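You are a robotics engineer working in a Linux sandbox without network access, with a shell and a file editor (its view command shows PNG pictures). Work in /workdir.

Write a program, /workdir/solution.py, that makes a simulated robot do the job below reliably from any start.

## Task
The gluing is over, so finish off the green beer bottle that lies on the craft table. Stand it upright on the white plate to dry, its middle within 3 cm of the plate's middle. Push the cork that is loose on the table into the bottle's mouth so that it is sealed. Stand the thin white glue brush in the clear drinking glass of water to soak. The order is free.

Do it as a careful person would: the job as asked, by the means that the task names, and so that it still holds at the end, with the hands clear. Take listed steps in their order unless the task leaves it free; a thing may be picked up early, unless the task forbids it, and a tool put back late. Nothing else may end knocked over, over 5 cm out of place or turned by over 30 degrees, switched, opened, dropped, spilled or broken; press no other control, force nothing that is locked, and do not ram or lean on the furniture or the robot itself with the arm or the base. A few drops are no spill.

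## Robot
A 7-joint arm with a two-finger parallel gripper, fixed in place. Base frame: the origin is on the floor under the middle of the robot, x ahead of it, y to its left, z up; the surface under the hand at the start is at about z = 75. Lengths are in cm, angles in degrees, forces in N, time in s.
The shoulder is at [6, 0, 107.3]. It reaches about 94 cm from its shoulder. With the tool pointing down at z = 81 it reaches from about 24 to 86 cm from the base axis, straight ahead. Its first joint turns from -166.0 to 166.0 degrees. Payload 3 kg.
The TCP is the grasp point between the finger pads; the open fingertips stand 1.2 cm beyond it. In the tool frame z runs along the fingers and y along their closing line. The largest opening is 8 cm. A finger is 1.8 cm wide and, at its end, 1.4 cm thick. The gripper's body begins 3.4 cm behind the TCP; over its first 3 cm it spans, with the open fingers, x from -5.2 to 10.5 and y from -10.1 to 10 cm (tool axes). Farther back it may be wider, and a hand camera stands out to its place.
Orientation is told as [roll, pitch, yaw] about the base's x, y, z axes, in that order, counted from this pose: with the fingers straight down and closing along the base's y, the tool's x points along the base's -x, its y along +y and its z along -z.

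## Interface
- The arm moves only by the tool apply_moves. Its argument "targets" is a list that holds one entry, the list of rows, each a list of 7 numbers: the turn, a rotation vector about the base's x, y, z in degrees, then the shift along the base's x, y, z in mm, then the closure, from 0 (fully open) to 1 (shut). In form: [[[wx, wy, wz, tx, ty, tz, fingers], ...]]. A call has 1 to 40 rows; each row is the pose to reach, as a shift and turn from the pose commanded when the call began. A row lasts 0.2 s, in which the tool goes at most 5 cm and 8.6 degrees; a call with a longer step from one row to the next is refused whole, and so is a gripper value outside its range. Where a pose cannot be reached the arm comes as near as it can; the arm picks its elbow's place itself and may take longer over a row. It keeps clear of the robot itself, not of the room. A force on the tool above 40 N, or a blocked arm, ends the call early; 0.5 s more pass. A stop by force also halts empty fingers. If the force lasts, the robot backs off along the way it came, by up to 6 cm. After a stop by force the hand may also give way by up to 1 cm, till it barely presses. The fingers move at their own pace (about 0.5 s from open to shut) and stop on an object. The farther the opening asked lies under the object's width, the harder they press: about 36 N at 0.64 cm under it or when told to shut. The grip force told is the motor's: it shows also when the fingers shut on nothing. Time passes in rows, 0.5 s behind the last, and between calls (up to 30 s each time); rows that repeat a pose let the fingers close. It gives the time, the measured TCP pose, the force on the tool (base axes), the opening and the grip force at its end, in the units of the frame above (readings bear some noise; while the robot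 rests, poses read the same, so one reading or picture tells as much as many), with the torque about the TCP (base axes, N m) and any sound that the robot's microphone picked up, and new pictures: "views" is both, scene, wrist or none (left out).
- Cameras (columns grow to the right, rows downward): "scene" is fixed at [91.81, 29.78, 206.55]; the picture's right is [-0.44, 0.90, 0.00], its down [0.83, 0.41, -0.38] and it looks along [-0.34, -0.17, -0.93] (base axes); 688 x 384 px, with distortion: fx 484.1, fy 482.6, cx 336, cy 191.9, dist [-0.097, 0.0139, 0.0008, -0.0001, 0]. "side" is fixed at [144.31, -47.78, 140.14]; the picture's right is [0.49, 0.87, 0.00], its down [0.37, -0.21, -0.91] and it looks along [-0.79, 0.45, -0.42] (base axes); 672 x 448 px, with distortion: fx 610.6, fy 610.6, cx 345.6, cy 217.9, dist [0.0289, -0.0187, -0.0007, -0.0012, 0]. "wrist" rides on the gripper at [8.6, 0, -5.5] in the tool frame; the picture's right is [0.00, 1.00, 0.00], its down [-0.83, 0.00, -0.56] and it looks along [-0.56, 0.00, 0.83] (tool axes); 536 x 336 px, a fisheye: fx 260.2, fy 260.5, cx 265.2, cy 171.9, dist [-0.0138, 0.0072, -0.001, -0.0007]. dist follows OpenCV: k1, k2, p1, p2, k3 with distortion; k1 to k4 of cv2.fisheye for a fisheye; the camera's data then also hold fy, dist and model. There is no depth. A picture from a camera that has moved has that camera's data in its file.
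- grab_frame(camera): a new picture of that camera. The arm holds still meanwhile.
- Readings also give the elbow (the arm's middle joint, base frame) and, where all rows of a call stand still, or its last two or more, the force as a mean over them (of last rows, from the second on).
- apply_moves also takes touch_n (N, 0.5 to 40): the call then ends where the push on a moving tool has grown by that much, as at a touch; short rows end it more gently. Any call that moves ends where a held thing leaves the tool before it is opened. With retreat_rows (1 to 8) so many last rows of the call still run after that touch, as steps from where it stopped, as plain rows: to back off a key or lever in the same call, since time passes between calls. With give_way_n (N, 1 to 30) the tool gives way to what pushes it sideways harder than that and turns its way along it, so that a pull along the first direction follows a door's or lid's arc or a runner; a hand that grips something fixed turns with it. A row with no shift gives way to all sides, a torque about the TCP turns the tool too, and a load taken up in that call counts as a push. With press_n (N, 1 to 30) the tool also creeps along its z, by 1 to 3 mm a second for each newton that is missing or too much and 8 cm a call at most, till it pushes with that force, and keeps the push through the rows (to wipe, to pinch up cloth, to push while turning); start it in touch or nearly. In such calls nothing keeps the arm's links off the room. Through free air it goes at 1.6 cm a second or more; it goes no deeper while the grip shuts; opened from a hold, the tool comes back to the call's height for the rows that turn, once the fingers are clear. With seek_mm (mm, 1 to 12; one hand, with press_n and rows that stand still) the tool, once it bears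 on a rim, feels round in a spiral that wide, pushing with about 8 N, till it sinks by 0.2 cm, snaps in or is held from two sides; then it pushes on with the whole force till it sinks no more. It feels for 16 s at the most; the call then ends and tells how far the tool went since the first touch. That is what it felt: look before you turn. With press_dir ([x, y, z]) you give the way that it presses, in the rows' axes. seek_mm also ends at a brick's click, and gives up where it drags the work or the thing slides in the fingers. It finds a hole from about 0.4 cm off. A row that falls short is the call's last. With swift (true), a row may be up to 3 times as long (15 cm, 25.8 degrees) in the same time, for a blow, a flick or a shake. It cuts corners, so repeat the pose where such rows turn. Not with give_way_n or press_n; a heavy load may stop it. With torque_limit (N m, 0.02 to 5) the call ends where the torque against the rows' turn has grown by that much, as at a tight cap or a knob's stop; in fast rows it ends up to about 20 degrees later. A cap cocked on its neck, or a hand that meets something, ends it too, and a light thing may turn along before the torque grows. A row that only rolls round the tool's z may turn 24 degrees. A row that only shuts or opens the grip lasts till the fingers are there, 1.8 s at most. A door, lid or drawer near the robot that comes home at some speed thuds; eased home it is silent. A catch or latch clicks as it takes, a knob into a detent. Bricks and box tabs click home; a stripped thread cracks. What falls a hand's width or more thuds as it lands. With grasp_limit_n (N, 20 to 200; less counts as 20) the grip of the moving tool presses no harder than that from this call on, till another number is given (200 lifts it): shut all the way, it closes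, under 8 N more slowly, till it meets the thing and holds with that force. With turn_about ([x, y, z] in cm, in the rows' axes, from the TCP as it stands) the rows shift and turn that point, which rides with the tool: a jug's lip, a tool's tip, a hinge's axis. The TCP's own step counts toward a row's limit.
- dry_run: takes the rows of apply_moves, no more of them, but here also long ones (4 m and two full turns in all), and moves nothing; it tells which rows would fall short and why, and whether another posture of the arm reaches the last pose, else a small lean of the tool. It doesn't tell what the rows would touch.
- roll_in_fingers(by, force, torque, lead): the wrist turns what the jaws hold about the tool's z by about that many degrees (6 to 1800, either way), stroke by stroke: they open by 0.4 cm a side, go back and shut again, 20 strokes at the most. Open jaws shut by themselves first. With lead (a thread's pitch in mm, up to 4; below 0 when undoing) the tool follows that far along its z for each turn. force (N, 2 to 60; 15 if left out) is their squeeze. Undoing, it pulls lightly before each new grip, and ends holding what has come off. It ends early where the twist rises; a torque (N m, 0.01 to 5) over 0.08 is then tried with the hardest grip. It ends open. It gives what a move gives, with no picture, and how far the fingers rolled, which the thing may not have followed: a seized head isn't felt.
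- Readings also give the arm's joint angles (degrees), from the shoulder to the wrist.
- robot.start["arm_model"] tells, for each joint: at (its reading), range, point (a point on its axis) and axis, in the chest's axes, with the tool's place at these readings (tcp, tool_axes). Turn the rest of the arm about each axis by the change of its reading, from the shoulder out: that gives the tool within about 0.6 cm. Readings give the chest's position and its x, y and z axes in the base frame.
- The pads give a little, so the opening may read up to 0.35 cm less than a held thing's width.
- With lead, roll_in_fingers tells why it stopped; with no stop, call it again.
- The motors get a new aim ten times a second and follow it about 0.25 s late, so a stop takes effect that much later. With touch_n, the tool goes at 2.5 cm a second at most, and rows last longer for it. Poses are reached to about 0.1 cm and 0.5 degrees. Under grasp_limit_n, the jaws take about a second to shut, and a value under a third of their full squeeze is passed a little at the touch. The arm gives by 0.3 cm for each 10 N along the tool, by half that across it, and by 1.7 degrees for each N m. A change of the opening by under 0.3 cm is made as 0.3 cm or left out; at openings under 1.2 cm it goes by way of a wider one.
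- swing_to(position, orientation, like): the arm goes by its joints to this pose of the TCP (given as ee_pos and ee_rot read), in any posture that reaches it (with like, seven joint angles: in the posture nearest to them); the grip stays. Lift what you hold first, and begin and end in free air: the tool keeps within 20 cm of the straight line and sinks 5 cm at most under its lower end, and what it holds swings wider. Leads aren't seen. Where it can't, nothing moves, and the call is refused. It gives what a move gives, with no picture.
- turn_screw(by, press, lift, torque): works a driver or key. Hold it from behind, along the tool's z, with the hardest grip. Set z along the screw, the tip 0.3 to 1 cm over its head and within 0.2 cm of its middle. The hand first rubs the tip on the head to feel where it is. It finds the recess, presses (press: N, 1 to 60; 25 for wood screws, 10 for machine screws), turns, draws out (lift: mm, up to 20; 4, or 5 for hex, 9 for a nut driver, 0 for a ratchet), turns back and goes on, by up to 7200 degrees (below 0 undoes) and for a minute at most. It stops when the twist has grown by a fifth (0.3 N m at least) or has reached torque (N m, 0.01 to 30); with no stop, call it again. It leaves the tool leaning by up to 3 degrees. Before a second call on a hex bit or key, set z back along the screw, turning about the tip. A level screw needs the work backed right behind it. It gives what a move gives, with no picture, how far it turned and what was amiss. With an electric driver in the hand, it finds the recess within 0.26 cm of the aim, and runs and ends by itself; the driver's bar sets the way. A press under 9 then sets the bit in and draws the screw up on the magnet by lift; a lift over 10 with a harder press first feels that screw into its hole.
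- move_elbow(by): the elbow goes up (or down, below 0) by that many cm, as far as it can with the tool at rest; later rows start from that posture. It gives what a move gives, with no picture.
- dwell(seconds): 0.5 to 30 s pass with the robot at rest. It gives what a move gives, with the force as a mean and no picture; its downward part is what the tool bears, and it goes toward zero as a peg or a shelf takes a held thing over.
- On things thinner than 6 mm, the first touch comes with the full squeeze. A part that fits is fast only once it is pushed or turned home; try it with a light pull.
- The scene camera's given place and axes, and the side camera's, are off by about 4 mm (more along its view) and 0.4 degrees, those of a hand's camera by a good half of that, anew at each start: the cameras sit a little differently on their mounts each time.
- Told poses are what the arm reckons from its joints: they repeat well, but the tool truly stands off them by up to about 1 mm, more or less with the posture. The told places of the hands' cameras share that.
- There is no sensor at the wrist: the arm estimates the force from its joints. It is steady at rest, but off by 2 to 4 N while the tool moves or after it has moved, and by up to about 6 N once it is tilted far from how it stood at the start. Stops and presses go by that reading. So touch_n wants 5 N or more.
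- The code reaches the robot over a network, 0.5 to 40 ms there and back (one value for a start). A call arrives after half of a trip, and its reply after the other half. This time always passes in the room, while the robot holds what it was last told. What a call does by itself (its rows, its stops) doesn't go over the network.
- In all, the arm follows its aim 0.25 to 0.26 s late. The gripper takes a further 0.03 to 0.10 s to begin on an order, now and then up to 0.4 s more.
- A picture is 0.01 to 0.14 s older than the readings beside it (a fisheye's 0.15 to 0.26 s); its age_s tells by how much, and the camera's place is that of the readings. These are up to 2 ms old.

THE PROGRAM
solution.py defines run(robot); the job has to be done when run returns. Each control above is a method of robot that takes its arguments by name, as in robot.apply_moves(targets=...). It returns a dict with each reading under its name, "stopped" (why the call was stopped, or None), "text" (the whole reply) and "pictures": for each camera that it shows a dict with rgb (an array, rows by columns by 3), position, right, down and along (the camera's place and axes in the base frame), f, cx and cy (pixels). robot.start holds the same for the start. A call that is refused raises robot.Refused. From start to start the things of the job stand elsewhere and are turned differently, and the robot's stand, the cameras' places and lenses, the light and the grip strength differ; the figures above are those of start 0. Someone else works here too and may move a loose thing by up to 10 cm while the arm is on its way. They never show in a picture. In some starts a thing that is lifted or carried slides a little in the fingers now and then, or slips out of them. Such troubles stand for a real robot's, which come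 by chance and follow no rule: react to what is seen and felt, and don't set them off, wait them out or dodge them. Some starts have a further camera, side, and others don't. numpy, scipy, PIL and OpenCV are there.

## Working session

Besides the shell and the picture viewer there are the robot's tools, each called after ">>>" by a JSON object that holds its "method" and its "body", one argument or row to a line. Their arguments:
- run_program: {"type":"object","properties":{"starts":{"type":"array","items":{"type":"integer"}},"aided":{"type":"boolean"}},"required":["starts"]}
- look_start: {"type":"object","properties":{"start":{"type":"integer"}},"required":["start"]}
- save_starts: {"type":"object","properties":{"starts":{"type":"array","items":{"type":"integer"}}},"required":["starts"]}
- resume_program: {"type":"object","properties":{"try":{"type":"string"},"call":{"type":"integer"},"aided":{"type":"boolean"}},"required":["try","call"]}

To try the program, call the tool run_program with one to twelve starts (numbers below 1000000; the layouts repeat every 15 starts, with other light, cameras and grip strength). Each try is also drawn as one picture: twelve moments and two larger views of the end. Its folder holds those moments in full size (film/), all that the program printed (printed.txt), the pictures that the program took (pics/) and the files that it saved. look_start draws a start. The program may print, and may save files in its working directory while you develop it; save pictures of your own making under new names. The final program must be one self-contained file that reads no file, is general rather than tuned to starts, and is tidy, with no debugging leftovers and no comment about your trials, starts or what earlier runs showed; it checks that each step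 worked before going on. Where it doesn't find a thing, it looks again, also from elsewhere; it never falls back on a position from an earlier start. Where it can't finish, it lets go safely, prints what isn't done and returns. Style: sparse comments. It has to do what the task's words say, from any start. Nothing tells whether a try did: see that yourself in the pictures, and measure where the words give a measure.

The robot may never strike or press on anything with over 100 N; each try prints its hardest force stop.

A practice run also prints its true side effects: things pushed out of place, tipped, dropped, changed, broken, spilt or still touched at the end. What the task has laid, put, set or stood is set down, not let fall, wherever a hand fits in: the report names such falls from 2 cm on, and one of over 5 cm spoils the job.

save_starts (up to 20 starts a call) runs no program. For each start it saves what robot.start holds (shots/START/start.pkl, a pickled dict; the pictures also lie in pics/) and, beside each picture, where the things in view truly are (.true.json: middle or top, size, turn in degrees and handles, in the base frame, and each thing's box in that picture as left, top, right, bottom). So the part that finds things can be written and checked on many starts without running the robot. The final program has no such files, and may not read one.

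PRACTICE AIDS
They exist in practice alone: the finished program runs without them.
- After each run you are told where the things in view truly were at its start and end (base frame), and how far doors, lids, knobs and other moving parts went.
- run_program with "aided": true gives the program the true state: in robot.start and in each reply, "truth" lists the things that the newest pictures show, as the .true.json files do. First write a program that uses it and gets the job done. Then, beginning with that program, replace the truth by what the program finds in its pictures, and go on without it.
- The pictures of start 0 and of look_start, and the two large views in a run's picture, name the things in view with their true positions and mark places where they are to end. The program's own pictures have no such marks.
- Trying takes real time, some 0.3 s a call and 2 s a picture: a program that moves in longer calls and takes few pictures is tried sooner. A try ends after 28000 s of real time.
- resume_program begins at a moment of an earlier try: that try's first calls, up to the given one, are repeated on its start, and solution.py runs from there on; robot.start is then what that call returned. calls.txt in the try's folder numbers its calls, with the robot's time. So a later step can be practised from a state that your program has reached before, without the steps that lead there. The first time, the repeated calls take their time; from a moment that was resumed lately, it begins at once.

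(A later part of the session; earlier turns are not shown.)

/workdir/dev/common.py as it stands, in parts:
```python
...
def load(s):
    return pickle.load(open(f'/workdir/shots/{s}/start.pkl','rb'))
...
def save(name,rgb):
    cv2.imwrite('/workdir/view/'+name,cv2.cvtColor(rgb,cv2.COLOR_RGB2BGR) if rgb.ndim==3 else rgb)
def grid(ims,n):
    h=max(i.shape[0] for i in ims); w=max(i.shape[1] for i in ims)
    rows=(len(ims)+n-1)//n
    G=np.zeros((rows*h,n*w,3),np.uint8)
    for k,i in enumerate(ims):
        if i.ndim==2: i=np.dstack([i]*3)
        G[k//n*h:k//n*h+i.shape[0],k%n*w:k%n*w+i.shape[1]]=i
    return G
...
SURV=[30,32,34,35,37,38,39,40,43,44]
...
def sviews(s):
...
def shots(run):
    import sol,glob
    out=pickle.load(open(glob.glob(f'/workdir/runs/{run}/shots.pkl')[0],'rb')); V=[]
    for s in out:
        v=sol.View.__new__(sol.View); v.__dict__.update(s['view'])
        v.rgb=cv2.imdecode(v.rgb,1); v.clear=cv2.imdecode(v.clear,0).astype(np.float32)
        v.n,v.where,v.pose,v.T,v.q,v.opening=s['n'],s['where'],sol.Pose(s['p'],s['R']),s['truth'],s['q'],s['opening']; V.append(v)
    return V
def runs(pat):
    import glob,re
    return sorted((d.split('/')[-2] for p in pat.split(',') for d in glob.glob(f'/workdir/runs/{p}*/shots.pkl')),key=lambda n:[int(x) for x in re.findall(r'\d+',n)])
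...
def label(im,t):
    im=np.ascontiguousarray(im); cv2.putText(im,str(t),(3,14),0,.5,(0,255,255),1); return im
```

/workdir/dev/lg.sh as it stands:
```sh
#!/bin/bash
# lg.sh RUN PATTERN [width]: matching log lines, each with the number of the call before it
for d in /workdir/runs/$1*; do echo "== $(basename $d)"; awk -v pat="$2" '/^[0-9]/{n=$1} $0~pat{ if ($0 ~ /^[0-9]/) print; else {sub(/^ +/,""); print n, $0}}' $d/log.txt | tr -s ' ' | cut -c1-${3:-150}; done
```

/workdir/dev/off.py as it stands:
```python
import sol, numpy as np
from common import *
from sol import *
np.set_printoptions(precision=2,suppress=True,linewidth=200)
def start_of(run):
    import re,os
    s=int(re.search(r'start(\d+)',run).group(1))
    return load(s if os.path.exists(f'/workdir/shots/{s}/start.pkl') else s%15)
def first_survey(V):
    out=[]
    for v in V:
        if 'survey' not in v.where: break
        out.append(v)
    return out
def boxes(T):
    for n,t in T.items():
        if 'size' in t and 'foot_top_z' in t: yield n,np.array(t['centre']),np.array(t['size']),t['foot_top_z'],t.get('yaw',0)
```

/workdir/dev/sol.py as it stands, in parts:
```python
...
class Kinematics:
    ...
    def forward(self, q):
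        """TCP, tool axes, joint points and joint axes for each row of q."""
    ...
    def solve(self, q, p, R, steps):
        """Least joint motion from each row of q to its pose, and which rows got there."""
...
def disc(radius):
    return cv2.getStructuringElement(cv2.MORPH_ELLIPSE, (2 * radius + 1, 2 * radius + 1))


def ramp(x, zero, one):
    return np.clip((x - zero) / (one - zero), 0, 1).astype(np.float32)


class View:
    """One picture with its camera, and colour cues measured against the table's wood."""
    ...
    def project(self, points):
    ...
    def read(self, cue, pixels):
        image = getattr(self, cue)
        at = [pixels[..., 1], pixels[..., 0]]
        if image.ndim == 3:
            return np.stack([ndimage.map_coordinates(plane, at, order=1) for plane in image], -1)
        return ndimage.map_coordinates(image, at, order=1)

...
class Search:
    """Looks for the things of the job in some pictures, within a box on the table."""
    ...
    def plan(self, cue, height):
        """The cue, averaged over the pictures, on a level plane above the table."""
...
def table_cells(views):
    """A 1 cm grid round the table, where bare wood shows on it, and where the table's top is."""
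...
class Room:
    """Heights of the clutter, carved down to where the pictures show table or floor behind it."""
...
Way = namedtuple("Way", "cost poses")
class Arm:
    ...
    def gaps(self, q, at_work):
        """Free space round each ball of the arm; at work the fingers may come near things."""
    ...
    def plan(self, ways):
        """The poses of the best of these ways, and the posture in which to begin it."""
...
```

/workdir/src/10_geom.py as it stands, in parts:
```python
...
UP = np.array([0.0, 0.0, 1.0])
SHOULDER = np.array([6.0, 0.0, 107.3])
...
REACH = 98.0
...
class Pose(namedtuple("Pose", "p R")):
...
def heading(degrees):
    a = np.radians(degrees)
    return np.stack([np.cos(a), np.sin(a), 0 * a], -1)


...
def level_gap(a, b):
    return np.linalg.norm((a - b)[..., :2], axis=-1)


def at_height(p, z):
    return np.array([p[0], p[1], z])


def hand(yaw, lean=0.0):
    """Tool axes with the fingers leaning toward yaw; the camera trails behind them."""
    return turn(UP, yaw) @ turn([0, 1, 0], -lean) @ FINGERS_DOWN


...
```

View /workdir/view/m.png

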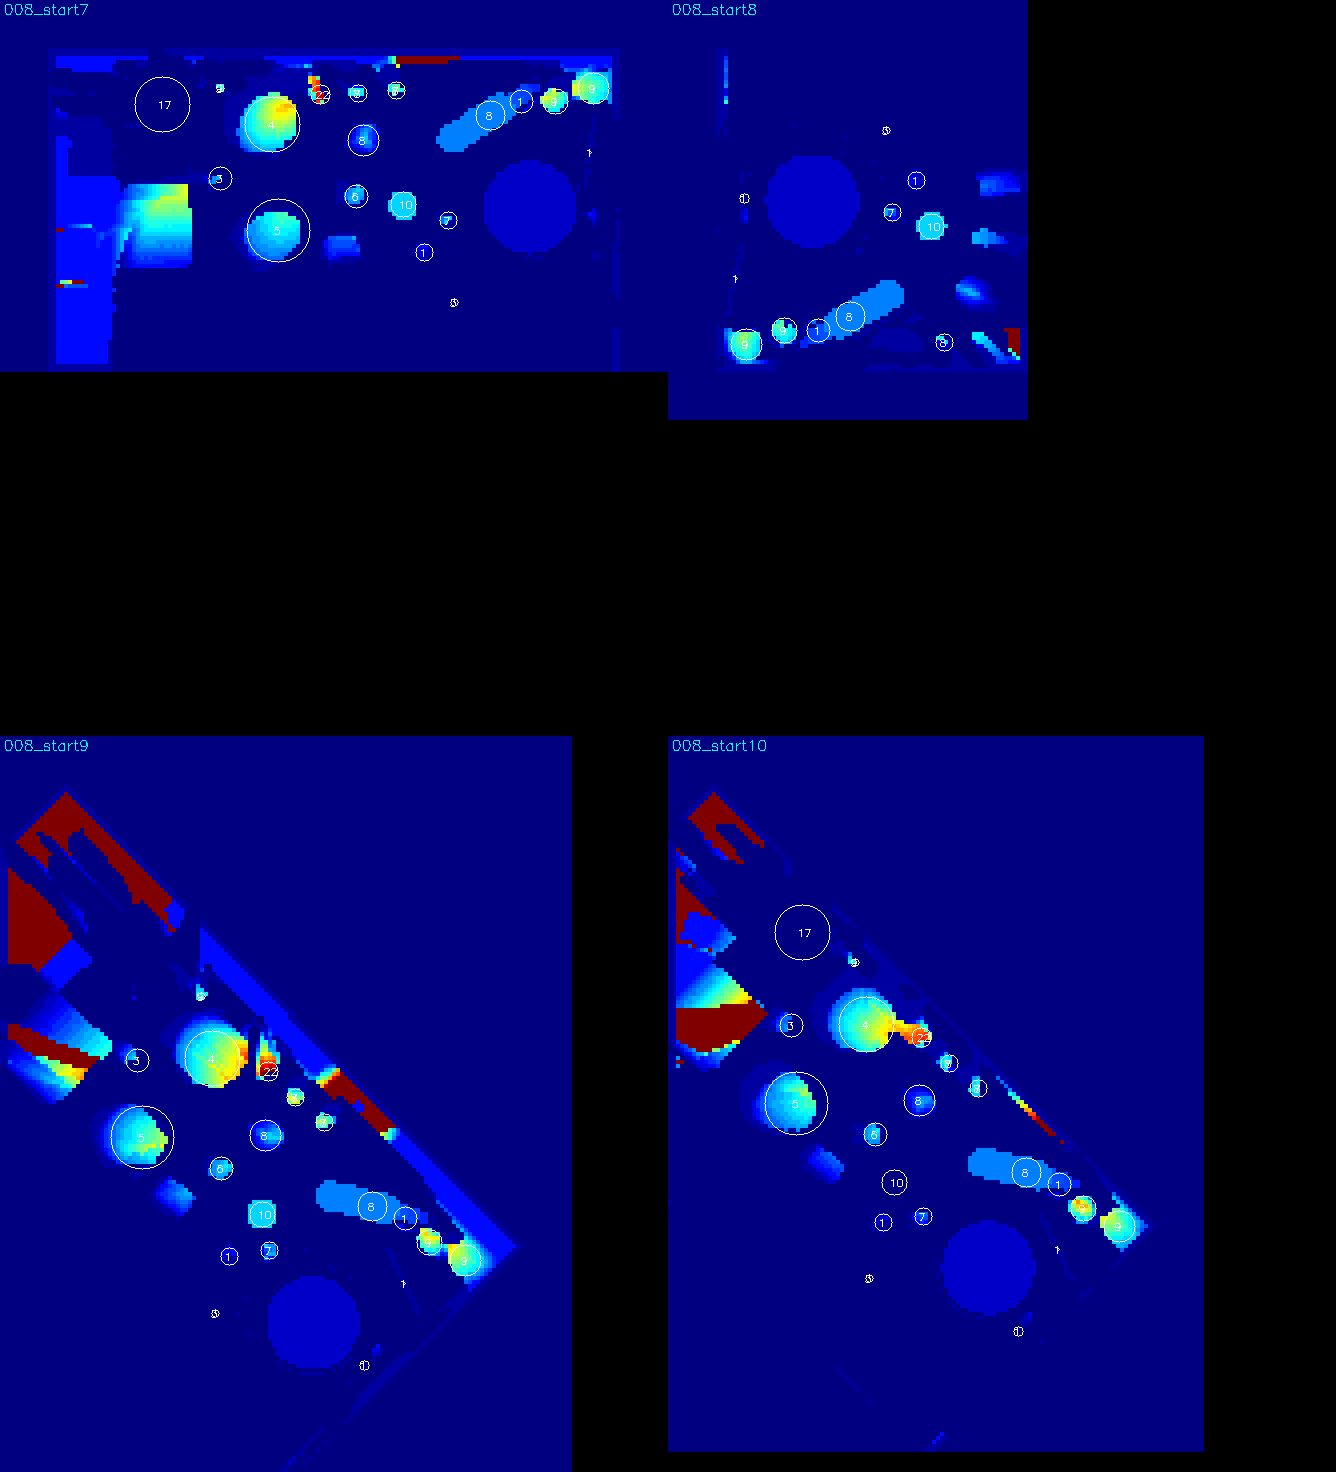

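```bash
cd /workdir; for x in "5 76 84" "9 76 84" "13 100 111" "8 1 14" "8 40 48" "8 78 100"; do set -- $x; dev/lg.sh 008_start$1 '.' 175 | awk -v a=$2 -v b=$3 '/^==/ || ($1>=a && $1<=b)' | grep -v look | sed 's/attempt\///; s/ F \[.*\] op/ op/'; done
```

```text
== 008_start5
76 fit NECK score 0.61 moved [-0.12 0.01 0.16] turned 0.0 tilt 0.0 0 err [-0.08 -0.09 0.11]
76 fit CORK_HEAD score 0.33 moved [-0.1 0.31 0.41] turned 0.0 tilt 0.0 0 err [-15.67 17.72 26.82]
76 find distant_cork scores [0.6, 0.34, 0.33] at [93.02 9.77 76.6 ] [0. 0. 1.] err [ 0.02 -0.23 0. ] cpu 0.4
76 plan cork_bottle/confirm/inspect/begin way [(18, 0.4)] gap/strain 3.9#26/0.0 cpu 0.2
77 swing t 117.4 [84.01, 22.23, 112.5] [ 1 -24 -9] op 8.0 q [ 28 39 -16 63 0 57 26] dq 0 
78 swing t 119.6 [89.25, 10.11, 90.11] [ 0 -15 -9] op 8.0 q [ 4 61 7 52 -12 53 22] dq 2 
79 swing t 121.2 [89.28, 10.09, 85.03] [ 0 -15 -9] op 8.0 q [ 4 66 6 51 -13 50 22] dq 2 
80 plan cork_bottle/confirm/inspect/begin way [(9, 0.4)] gap/strain 6.0#19/0.0 cpu 0.1
81 swing t 123.1 [89.61, 8.16, 85.03] [ 0 -15 22] op 8.0 q [ -3 68 16 49 -12 50 -13] dq 1 
82 find cork scores [0.63, 0.46, 0.43] at [93.08 9.92 76.6 ] [0. 0. 1.] err [ 0.08 -0.08 0. ] cpu 1.1
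83 apply t 125.8 [89.61, 8.21, 85.05] [ 0 -15 21] op 3.99 
83 PRINT cork_bottle: it is out of reach
84 apply t 127.4 [88.2, 7.63, 90.78] [ 0 -15 21] op 3.99 
== 008_start9
76 fit NECK score 0.51 moved [-0.01 0.06 0.15] turned 0.0 tilt 0.0 0 err [0.05 0.02 0.1 ]
76 fit CORK_HEAD score 0.34 moved [-0.18 0.02 0.44] turned 0.0 tilt 0.0 0 err [ 2.77 24.74 26.84]
76 find distant_cork scores [0.38, 0.31, 0.27] at [ 19.58 -42.91 76.6 ] [0. 0. 1.] err [-46.22 8.69 0. ] cpu 0.4
76 plan cork_bottle/confirm/inspect/begin way [(4, 1.2)] gap/strain 1.6#0/0.0 cpu 0.1
77 swing t 113.6 [43.07, -42.31, 110.93] [ -6 -18 -46] op 8.0 q [-45 -7 -3 127 -8 43 4] dq 2 
78 swing t 115.4 [16.25, -40.38, 89.57] [ 0 0 -38] op 8.0 q [-55 -4 -22 153 -3 30 -36] dq 1 
79 plan cork_bottle/confirm/inspect/begin way [(3, 0.45)] gap/strain 2.9#8/0.0 cpu 0.1
80 swing t 117.4 [21.33, -44.36, 105.91] [ 11 -22 -75] op 8.0 q [-48 -24 -25 151 2 28 -2] dq 1 
81 swing t 119.0 [20.07, -41.39, 85.86] [ 0 0 -107] op 8.0 q [-41 6 -29 149 7 25 31] dq 1 
82 find cork scores [0.42, 0.42, 0.37] at [ 11.97 -33. 75.92] [-0.99 -0.13 0.1 ] err [-53.83 18.6 -0.68] cpu 1.4
83 apply t 122.0 [20.07, -41.38, 85.86] [ 0 0 -108] op 4.0 
83 PRINT cork_bottle: there is no room for the hand
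84 apply t 123.3 [20.06, -41.29, 91.84] [ 0 0 -107] op 4.0 
== 008_start13
100 plan cork_bottle/confirm/inspect/begin way [(18, 0.4)] gap/strain 0.1#-1/1.6 cpu 0.2
101 swing t 146.8 [36.71, 13.13, 89.26] [ 7 -25 -17] op 8.0 q [ 20 -5 30 167 92 -17 -28] dq 0 
102 swing t 148.6 [44.4, 15.69, 94.01] [ 7 -32 2] op 8.0 q [ 25 -9 13 166 53 -13 -20] dq 6 
103 swing t 150.4 [46.6, 16.89, 96.98] [ 0 -35 22] op 8.0 q [ 27 -13 -1 167 13 -9 -10] dq 12 
104 swing t 152.0 [46.6, 16.98, 97.71] [ -8 -36 39] op 8.0 q [ 27 -14 -11 168 -21 -12 1] dq 4 
105 swing t 153.6 [43.41, 15.95, 96.4] [-12 -35 55] op 8.0 q [ 29 -14 -25 167 -61 -14 15] dq 1 
106 swing t 155.2 [37.38, 12.71, 93.53] [-13 -30 70] op 8.0 q [ 28 -13 -36 167 -100 -18 28] dq 1 
107 swing t 156.8 [29.65, 6.61, 89.96] [-10 -23 81] op 8.0 q [ 34 -14 -52 167 -141 -20 47] dq 4 
108 swing t 157.9 [26.09, 4.51, 85.35] [ 0 -15 77] op 8.0 q [ 35 -2 -55 167 -138 -20 43] dq 5 
109 find cork scores [0.36] at [35.23 25.33 75.92] [-0.03 0.99 0.1 ] err [-52.77 15.33 -0.68] cpu 1.3
110 apply t 160.8 [26.1, 4.52, 85.36] [ 0 -15 77] op 4.0 
110 PRINT cork_bottle: there is no room for the hand
111 apply t 162.0 [25.77, 2.98, 91.2] [ 0 -15 77] op 4.0 
== 008_start8
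1 plan survey/begin way [(0, 0.0)] gap/strain 5.6#-2/0.0 cpu 0.1
2 swing t 2.2 [36.72, 24.08, 111.03] [ 0 8 38] op 8.0 q [ 48 -25 -8 136 -3 76 3] dq 1 
4 plan survey/begin way [(0, 0.0)] gap/strain 7.8#36/0.0 cpu 0.1
5 swing t 4.3 [23.61, 34.78, 110.99] [ 0 8 63] op 8.0 q [ 59 -24 4 136 1 76 -1] dq 1 
6 plan survey/begin way [(0, 0.0)] gap/strain 4.1#29/0.0 cpu 0.1
7 swing t 5.7 [7.14, 38.87, 111.04] [ 0 8 88] op 8.0 q [ 75 -25 12 136 5 76 -5] dq 2 
8 plan survey/begin way [(3, 0.5)] gap/strain 3.1#27/0.0 cpu 0.1
9 swing t 8.0 [7.14, 38.94, 123.09] [ 0 8 88] op 8.0 q [ 73 -26 12 119 4 94 -5] dq 1 
10 swing t 9.8 [3.62, 38.47, 119.2] [-1 6 99] op 8.0 q [112 -29 -14 127 -8 87 2] dq 2 
11 swing t 11.4 [-3.1, 37.94, 111.0] [ 0 8 113] op 8.0 q [142 -29 -33 136 -16 78 5] dq 6 
13 plan survey/begin way [(0, 0.0)] gap/strain 4.1#36/0.0 cpu 0.1
13 PRINT soak_brush: there is no free way there
14 apply t 13.0 [-3.47, 38.73, 116.89] [ 0 8 113] op 8.0 
== 008_start8
40 swing t 43.9 [40.93, 57.88, 95.29] [-23 14 104] op 2.42 q [ 70 28 -7 100 -30 51 -24] dq 1 
41 swing t 46.8 [35.37, 33.03, 86.33] [ 0 25 168] op 2.42 q [ 59 5 -9 150 -60 24 -63] dq 2 
42 find brush scores [0.49, 0.49, 0.43] at [39.61 32.37 75.4 ] [-0.98 0.2 0. ] err [ 0.41 -0.23 0. ] cpu 0.2
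43 apply t 48.6 [35.33, 33.27, 78.24] [ 0 25 168] op 2.42 
44 apply t 51.2 [35.31, 33.34, 76.8] [ 0 25 169] op 2.4 stopped in row 10: the force on the tool changed by as much 
45 apply t 51.9 [35.3, 33.3, 76.9] [ 0 25 169] op 2.38 
46 apply t 53.5 [35.29, 33.25, 77.06] [ 0 25 168] op 0.0 
47 apply t 55.0 [35.24, 33.28, 76.96] [ 0 25 168] op 2.38 
47 TRUTH glue brush [39.2, 32.6, 75.4] -> [39.1, 32.0, 75.4] yaw -10.0 -6.0 tilt 90
47 PRINT soak_brush: the fingers missed the brush
48 apply t 56.4 [32.83, 33.62, 82.4] [ 0 25 168] op 2.4 
== 008_start8
78 swing t 94.9 [40.73, 51.28, 92.49] [-16 26 141] op 2.36 q [ 48 20 13 117 -52 42 -45] dq 1 
79 swing t 96.6 [35.2, 32.05, 86.35] [ 0 25 173] op 2.36 q [ 38 4 9 151 -68 22 -63] dq 5 
80 find brush scores [0.51, 0.51, 0.51] at [39.71 31.7 75.4 ] [-0.99 0.13 0. ] err [ 0.61 -0.3 0. ] cpu 0.2
81 apply t 98.5 [35.36, 32.25, 78.24] [ 0 25 172] op 2.36 
82 apply t 100.6 [35.4, 32.23, 77.11] [ 0 25 172] op 2.36 stopped in row 8: the force on the tool changed by as much a
83 apply t 101.3 [35.38, 32.22, 77.28] [ 0 25 172] op 2.36 
83 PRINT soak_brush: something is in the way at the brush
84 apply t 102.7 [32.82, 32.54, 82.75] [ 0 25 173] op 2.36 
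86 apply t 104.5 [32.84, 32.55, 82.74] [ 0 25 173] op 7.96 
86 plan survey/begin way [(0, 0.0)] gap/strain 6.3#36/0.0 cpu 0.1
87 swing t 106.4 [42.66, 26.95, 97.91] [-19 21 93] op 7.96 q [ 40 -8 4 144 -37 49 -26] dq 2 
88 swing t 108.0 [36.68, 24.06, 110.99] [ 0 8 38] op 7.96 q [ 39 -24 -1 136 0 76 0] dq 1 
90 plan survey/begin way [(0, 0.0)] gap/strain 5.9#36/0.0 cpu 0.1
91 swing t 110.2 [23.58, 34.78, 111.01] [ 0 8 63] op 7.96 q [ 51 -25 11 136 4 76 -4] dq 1 
92 plan survey/begin way [(0, 0.0)] gap/strain 4.1#29/0.0 cpu 0.1
93 swing t 111.9 [7.1, 38.98, 111.0] [ 0 8 88] op 7.96 q [ 75 -25 12 136 5 76 -5] dq 2 
94 plan survey/begin way [(3, 0.5)] gap/strain 3.1#27/0.0 cpu 0.1
95 swing t 114.2 [7.11, 38.91, 123.0] [ 0 8 88] op 7.96 q [ 73 -26 12 119 4 94 -5] dq 1 
96 swing t 116.0 [3.62, 38.41, 119.11] [-1 6 99] op 7.96 q [111 -29 -14 128 -7 86 2] dq 1 
97 swing t 117.6 [-3.13, 37.93, 110.96] [ 0 8 114] op 7.96 q [142 -30 -32 136 -16 78 5] dq 6 
99 plan survey/begin way [(0, 0.0)] gap/strain 4.1#36/0.0 cpu 0.1
99 PRINT stand_bottle: there is no free way there
100 apply t 119.1 [-3.46, 38.64, 116.94] [ 0 8 114] op 7.96 
```

```bash
cd /workdir/dev; cat >> off.py <<'EOF'
def crop(v,p,r=16,k=4):
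    x,y=v.project(np.array(p,float)); 
    im=cv2.getRectSubPix(v.rgb,(2*r,2*r),(float(x),float(y)))
    return cv2.resize(im,None,fx=k,fy=k,interpolation=cv2.INTER_CUBIC)
def sees(v,p): return v.read('clear',v.project(np.array([p],float)))[0]>.5
def true(V,name):
    for v in V:
        if name in v.T: return np.array(v.T[name]['centre'],float)
EOF
cat > t8.py <<'EOF'
from off import *
import sys
ims=[]
for run in runs(sys.argv[1]):
    V=shots(run); S=first_survey(V); c=true(V,'bottle cork')
    if c is None: c=np.array([2,70,76.6])
    row=[label(crop(v,c),'%s %d'%(run[9:],np.linalg.norm(v.eye-c))) for v in sorted(S,key=lambda v:np.linalg.norm(v.eye-c)) if sees(v,c)][:7]
    ims+=row+[row[0]*0]*(7-len(row))
save('m.png',grid(ims,7))
EOF
python3 t8.py 008
```

```text
(no output)
```

View /workdir/view/m.png

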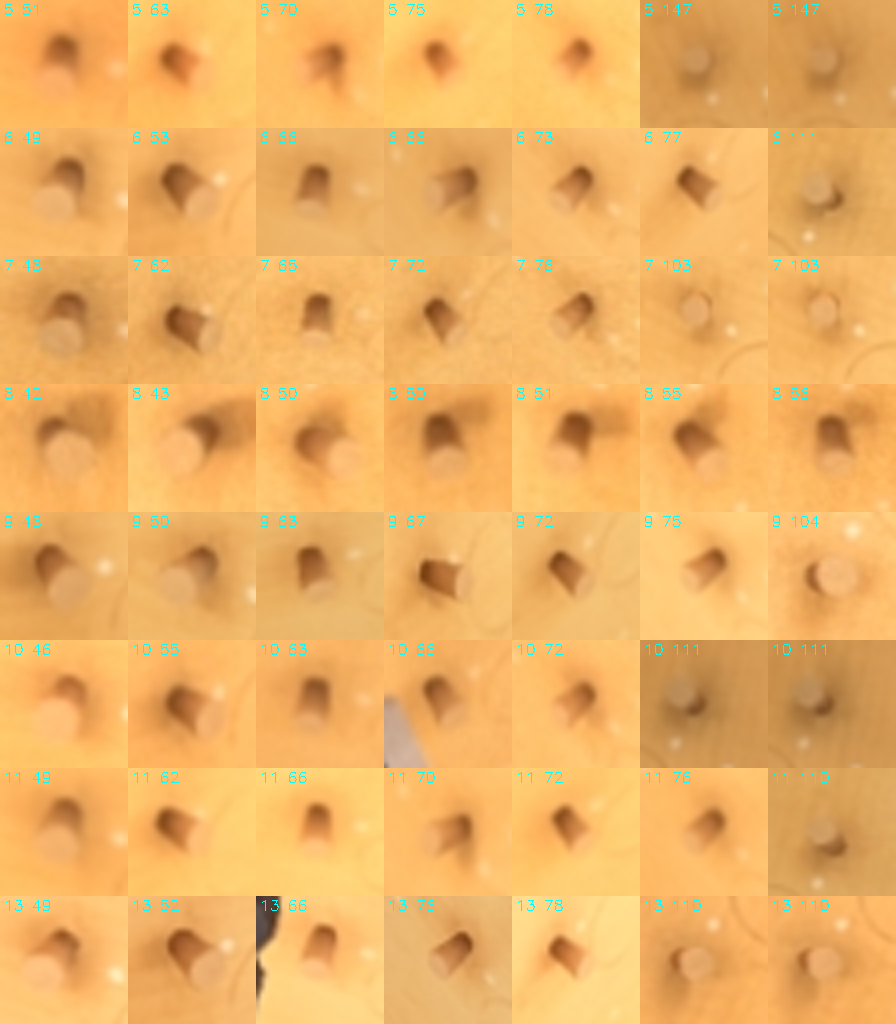

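```bash
cd /workdir/dev; cat >> off.py <<'EOF'
def surveys(pat):
    for run in runs(pat):
        V=shots(run); cur=[]
        for v in V+[None]:
            if v is not None and 'survey' in v.where: cur.append(v)
            else:
                if len(cur)>=10: yield run+':%d'%cur[-1].n,cur[-11:],cur[-1].T
                cur=[]
def allsurveys(pat):
    for s in SURV:
        V,T,K=sviews(s); yield 's%d'%s,[v for v in V if v.cam!='side'],T
    yield from surveys(pat)
EOF
cat > t9.py <<'EOF'
from off import *
import sys
from multiprocessing import Pool
def speck(self):
    rgb=cv2.GaussianBlur(self.rgb.astype(np.float32),(0,0),0.6)
    r,g,b=np.moveaxis(np.log((rgb+8)/(cv2.medianBlur(self.rgb,25)+8.0)),-1,0)
    return ramp(g,-0.05,-0.4)*ramp(r-g,0.02,0.14)*self.brown
View.speck=cached_property(speck); View.speck.__set_name__(View,'speck')
def f(a):
    name,S,T=a
    if 'bottle cork' not in T: return None
    c=np.array(T['bottle cork']['centre'])
    if c[2]>80: return None
    g,_,top=table_cells(S); ov=Search(S,g[top].min(0),g[top].max(0))
    P=cv2.GaussianBlur(ov.plan('speck',0.9),(0,0),1)
    ring=disc(12)-np.pad(disc(8),4)
    resp=(P-cv2.dilate(P,ring))*ramp(ov.open_table,.3,.7)
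    resp[level_gap(ov.grid,SHOULDER)>REACH]=-1
    near=level_gap(ov.grid,c)<3
    o=np.where(near,-1,resp); i=np.unravel_index(o.argmax(),o.shape)
    return '%s true %.2f false %.2f at %s tilt %s'%(name,resp[near].max(),o.max(),ov.grid[i][:2].round(),T['bottle cork'].get('tilt'))
A=list(allsurveys('007,008'))
def g(i): return f(A[i])
with Pool(8) as p:
    for r in p.map(g,range(len(A))):
        if r: print(r)
EOF
nproc; OMP_NUM_THREADS=1 python3 t9.py
```

```text
2
s30 true 0.60 false 0.37 at [ 52. -85.] tilt 0
s32 true 0.60 false 0.17 at [ 46. -61.] tilt 0
s34 true 0.57 false 0.14 at [ 38. -18.] tilt 0
s35 true 0.55 false 0.19 at [ 51. -60.] tilt 0
s37 true 0.55 false 0.14 at [ 40. -53.] tilt 0
s38 true 0.58 false 0.40 at [22. 35.] tilt 0
s39 true 0.70 false 0.24 at [-13. -74.] tilt 0
s40 true 0.60 false 0.12 at [-17. -78.] tilt 0
s43 true 0.63 false 0.23 at [26. 17.] tilt 0
s44 true 0.59 false 0.18 at [ 70. -53.] tilt 0
007_start0:20 true 0.57 false 0.17 at [ 46. -76.] tilt 0
007_start1:20 true 0.59 false 0.20 at [ 47. -65.] tilt 0
007_start2:20 true 0.70 false 0.16 at [ 48. -61.] tilt 0
007_start3:20 true 0.54 false 0.14 at [ 45. -55.] tilt 0
007_start4:20 true 0.54 false 0.18 at [ 47. -81.] tilt 0
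007_start5:20 true 0.59 false 0.15 at [52. 32.] tilt 0
007_start7:20 true 0.53 false 0.23 at [ 45. -60.] tilt 0
008_start5:20 true 0.58 false 0.20 at [52. 32.] tilt 0
008_start5:105 true 0.63 false 0.23 at [41. -3.] tilt 0
008_start5:156 true 0.63 false 0.17 at [71.  8.] tilt 0
008_start6:21 true 0.62 false 0.17 at [ 45. -76.] tilt 0
008_start6:109 true 0.50 false 0.17 at [ 37. -12.] tilt 84
008_start6:166 true 0.52 false 0.15 at [ 36. -47.] tilt 84
008_start7:20 true 0.58 false 0.19 at [36. -3.] tilt 0
008_start8:34 true 0.58 false 0.32 at [53. 82.] tilt 0
008_start8:71 true 0.58 false 0.22 at [53. 82.] tilt 0
008_start8:120 true 0.57 false 0.26 at [53. 82.] tilt 0
008_start9:21 true 0.68 false 0.24 at [-14. -74.] tilt 0
008_start9:106 true 0.61 false 0.18 at [-13. -72.] tilt 0
008_start9:137 true 0.71 false 0.17 at [-13. -73.] tilt 0
008_start10:23 true 0.57 false 0.12 at [-17. -77.] tilt 0
008_start10:156 true 0.54 false 0.16 at [-17. -77.] tilt 0
008_start11:20 true 0.60 false 0.16 at [ 46. -66.] tilt 0
008_start11:109 true 0.67 false 0.41 at [37. -8.] tilt 0
008_start11:143 true 0.65 false 0.27 at [36.  2.] tilt 0
008_start13:21 true 0.60 false 0.15 at [65.  8.] tilt 0
008_start13:134 true 0.66 false 0.14 at [74. 45.] tilt 0
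```

```bash
cd /workdir/dev; ls ../runs/008_start8/pics | head -40 | tr '\n' ' '; cat > t10.py <<'EOF'
from off import *
V=shots('008_start8'); ims=[]
for v in V:
    if v.n in (42,80): ims.append(label(v.rgb.copy(),v.n))
ims.append(crop(V[0],[39,33,75],42,4)); ims.append(crop(V[1],[39,33,75],56,3))
save('m.png',grid(ims,2))
EOF
python3 t10.py
```

```text
000_scene.json 000_scene.png 000_side.json 000_side.png 000_wrist.json 000_wrist.png 001_scene.json 001_scene.png 003_wrist.json 003_wrist.png 004_scene.json 004_scene.png 006_wrist.json 006_wrist.png 008_wrist.json 008_wrist.png 013_wrist.json 013_wrist.png 014_scene.json 014_scene.png 016_scene.json 016_scene.png 019_wrist.json 019_wrist.png 020_scene.json 020_scene.png 022_wrist.json 022_wrist.png 024_wrist.json 024_wrist.png 027_wrist.json 027_wrist.png 028_scene.json 028_scene.png 030_wrist.json 030_wrist.png 032_wrist.json 032_wrist.png 035_wrist.json 035_wrist.png 
```

View /workdir/view/m.png

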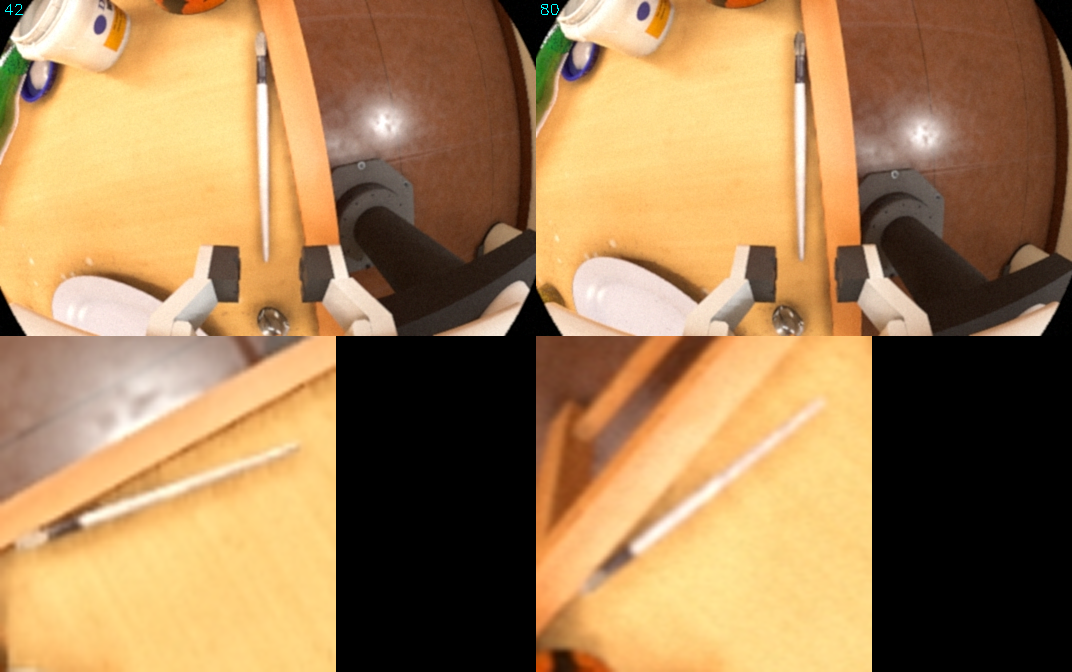

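```bash
cd /workdir/dev; cat >> off.py <<'EOF'
class FakeRobot:
    class Refused(Exception): pass
    def __init__(s,start): s.start=start
def arm_at(run,q=None,opening=8):
    a=Arm(FakeRobot(start_of(run) if isinstance(run,str) else load(run)))
    if q is not None: setq(a,q)
    a.opening=opening; return a
def setq(a,q):
    a.q=np.array(q,float); t,R,_,_=a.model.forward(a.q); a.pose=Pose(t[0],R[0])
EOF
cat > t10.py <<'EOF'
from off import *
V=shots('008_start8'); v=[v for v in V if v.n==12][0]
a=arm_at('008_start8',v.q); a.room=Room([V[0]],{})
poses,q=a.plan([Way(0,[Pose(at_height(SHOULDER,111)+66*heading(113),hand(113,-8))])])
print(np.degrees(a.q),np.degrees(q))
g=a.gaps(np.linspace(a.q,q,12),False); print(g.min(1),g.argmin(1)-4)
print(np.degrees(a.model.low),np.degrees(a.model.high))
EOF
python3 t10.py; grep -h REFUSED ../runs/*/log.txt ../runs/*/printed.txt | cut -c1-250 | sort | uniq -c | head
```

```text
[141.7 -29.4 -32.6 135.9 -15.6  78.3   4.7] [ 74.73  36.1   55.47  75.35 -27.18  90.91  15.  ]
[ 2.51  0.72 -1.35 -2.37 -2.93 -1.92 -0.79 -1.14 -1.46 -0.5   1.54  4.33] [27 28 28 29 29 30 30 36 36 36 36 36]
[-164.  -99. -164.    6. -164.  -33. -209.] [164.  99. 164. 174. 164. 179. 119.]
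      1 9 swing_to REFUSED it found no way there; nothing moved
```

View /workdir/runs/008_start8/pics/000_side.png

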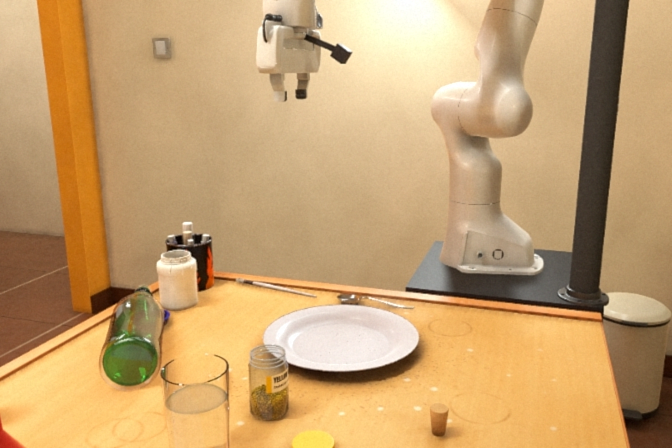

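```bash
cd /workdir/dev; cat > t10.py <<'EOF'
from off import *
ims=[]
for run in ['008_start7','008_start11','008_start13','007_start2','007_start4']:
    V=shots(run); W=[v for v in V if 'cork_in_mouth' in v.where]
    W=W[:2]+W[-2:]+[v for v in V if 'insert' in v.where][:1]
    for v in W:
        c=np.array(v.T['beer bottle']['centre'])+13.9*UP
        ims.append(label(crop(v,c,55,2),'%s %d'%(run[9:],v.n)))
    ims+=[ims[0]*0]*(5-len(W))
save('m.png',grid(ims,5))
EOF
python3 t10.py
```

```text
(no output)
```

View /workdir/view/m.png

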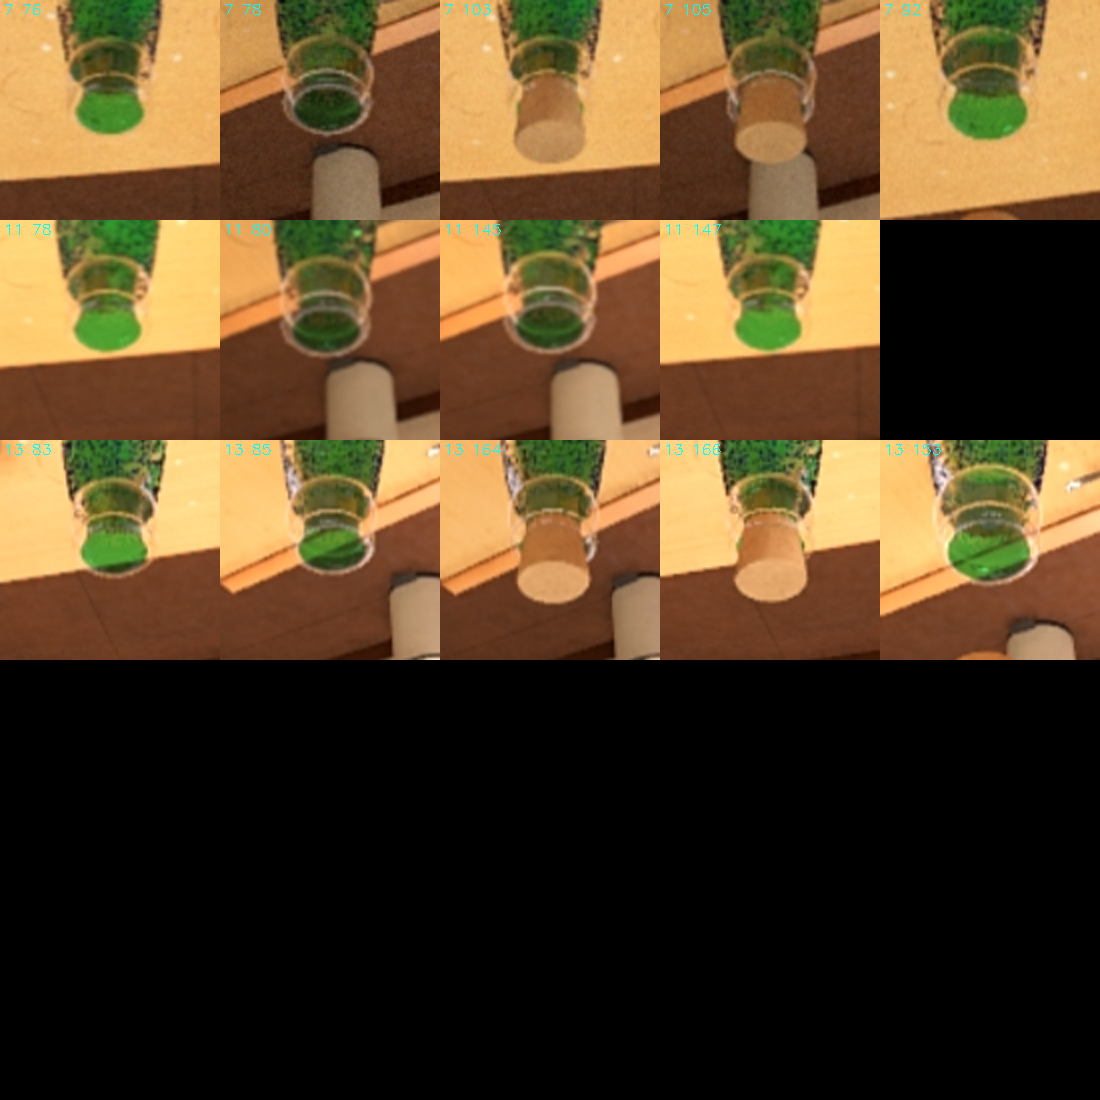

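```bash
cd /workdir; for r in 007 008; do dev/lg.sh $r 'fit BRUSH' 120 | grep -v == | awk '{printf "%s:%s ", $1,$5} END{print ""}'; done; dev/lg.sh 00[78] 'fit BRUSH.*tilt 2[0-6]' 120 | grep -v == | grep -v ' 1 err' | head -16; dev/lg.sh 008 'fit NECK' 120 | cut -d' ' -f1,2,5- | grep -v '== ' | sed 's/turned.*err/err/' | head -30
```

```text
27:0.05 39:0.27 48:0.53 25:0.07 38:0.12 46:0.40 38:0.05 50:0.42 58:0.57 25:0.06 38:0.50 46:0.35 26:0.06 38:0.18 46:0.36 24:0.07 37:0.24 47:0.53 38:0.16 75:0.05 26:0.02 39:-0.00 48:0.41 
39 fit BRUSH score 0.27 moved [-0.41 0.2 0.29] turned 2.3 tilt 26.4 65 err [-0.24 0.08 0.01]
38 fit BRUSH score 0.12 moved [-0.04 0.21 -0.37] turned 1.5 tilt 22.7 65 err [ 0.03 -0.15 -0.64]
50 fit BRUSH score 0.42 moved [ 0.16 -0.1 0.18] turned 0.6 tilt 23.7 65 err [-0.06 0.18 -0.13]
38 fit BRUSH score 0.50 moved [-0.07 0.15 0.13] turned 0.5 tilt 23.6 65 err [ 0.03 -0.02 -0.15]
38 fit BRUSH score 0.18 moved [ 0.17 -0.27 -0.24] turned 0.8 tilt 24.9 66 err [ 0.16 -0.27 -0.48]
37 fit BRUSH score 0.24 moved [0.15 0.09 0.22] turned 0.4 tilt 23.8 65 err [-0. 0.01 0.02]
75 fit BRUSH score 0.05 moved [ 0.18 -0.85 -0.24] turned 3.7 tilt 26.0 90 err [-11.28 47.69 8.48]
39 fit BRUSH score -0.00 moved [0.19 0.09 0.14] turned 0.6 tilt 23.3 65 err [-0.14 0.06 -0.07]
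80 fit 0.63 moved [0.01 0.02 0.06] err [ 0.12 -0.08 0.01]
113 fit 0.63 moved [ 0.05 -0.24 0.07] err [-0.06 -0.08 0.02]
147 fit 0.62 moved [-0.03 -0.14 0.04] err [ 0. -0.05 -0.01]
85 fit 0.56 moved [ 0.23 0.14 -0.01] err [ 0.13 0.12 -0.06]
138 fit 0.60 moved [ 0.25 -0.09 -0. ] err [ 0.05 0.04 -0.05]
153 fit 0.43 moved [0.18 0.08 0. ] err [ 0.23 0.12 -0.05]
166 fit 0.35 moved [-0.33 -0.02 -1.94] err [-0.38 0.02 -1.99]
76 fit 0.61 moved [-0.12 0.01 0.16] err [-0.08 -0.09 0.11]
109 fit 0.56 moved [-0.01 0.17 0.03] err [-0.03 -0.07 -0.02]
160 fit 0.55 moved [-0.05 0.07 0.19] err [-0.11 -0.18 0.14]
75 fit 0.57 moved [-0.05 0.07 0.18] err [ 0.04 -0.03 0.13]
113 fit 0.56 moved [-0.07 -0.15 0.11] err [ 0. -0.12 0.06]
170 fit 0.56 moved [-0.05 -0.12 0.11] err [ 0.03 -0.08 0.06]
78 fit 0.56 moved [-0.02 0. 0.14] err [ 0.07 -0.04 0.09]
92 fit 0.41 moved [ 0.07 -0.12 0. ] err [ 0.15 -0.17 0.09]
105 fit 0.35 moved [-0.08 0.18 -1.67] err [-0. 0.14 -1.59]
76 fit 0.51 moved [-0.01 0.06 0.15] err [0.05 0.02 0.1 ]
111 fit 0.50 moved [-0.02 -0.03 0.11] err [0.04 0.01 0.06]
141 fit 0.49 moved [ 0.02 -0.12 0.05] err [ 0.06 0.04 -0. ]
```

```bash
cd /workdir/dev; cat > t10.py <<'EOF'
from off import *
a=arm_at(5)
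M=a.model
for r in (80,83,86,87.6,89):
  row=[]
  for lean in (5,15,20,25,30,35):
    best=[]
    for yaw in (0,):
        p=np.array([6+r,0,78.]); R=hand(yaw,lean)
        q0=np.radians([[0,50,0,60,0,60,0]]); q,ok=M.solve(q0,p,R,80)
        row.append('%d:%s'%(lean,int(np.degrees(q[0,3])) if ok[0] else '--'))
  print(r,*row)
EOF
python3 t10.py; grep -h "" ../runs/004_start5/printed.txt 2>/dev/null | tail -22 | cut -c1-170
```

```text
80 5:53 15:69 20:74 25:78 30:81 35:83
83 5:-- 15:52 20:60 25:66 30:70 35:72
86 5:-- 15:-- 20:33 25:47 30:54 35:59
87.6 5:-- 15:-- 20:-- 25:-- 30:41 35:48
89 5:-- 15:-- 20:-- 25:-- 30:-- 35:--
```

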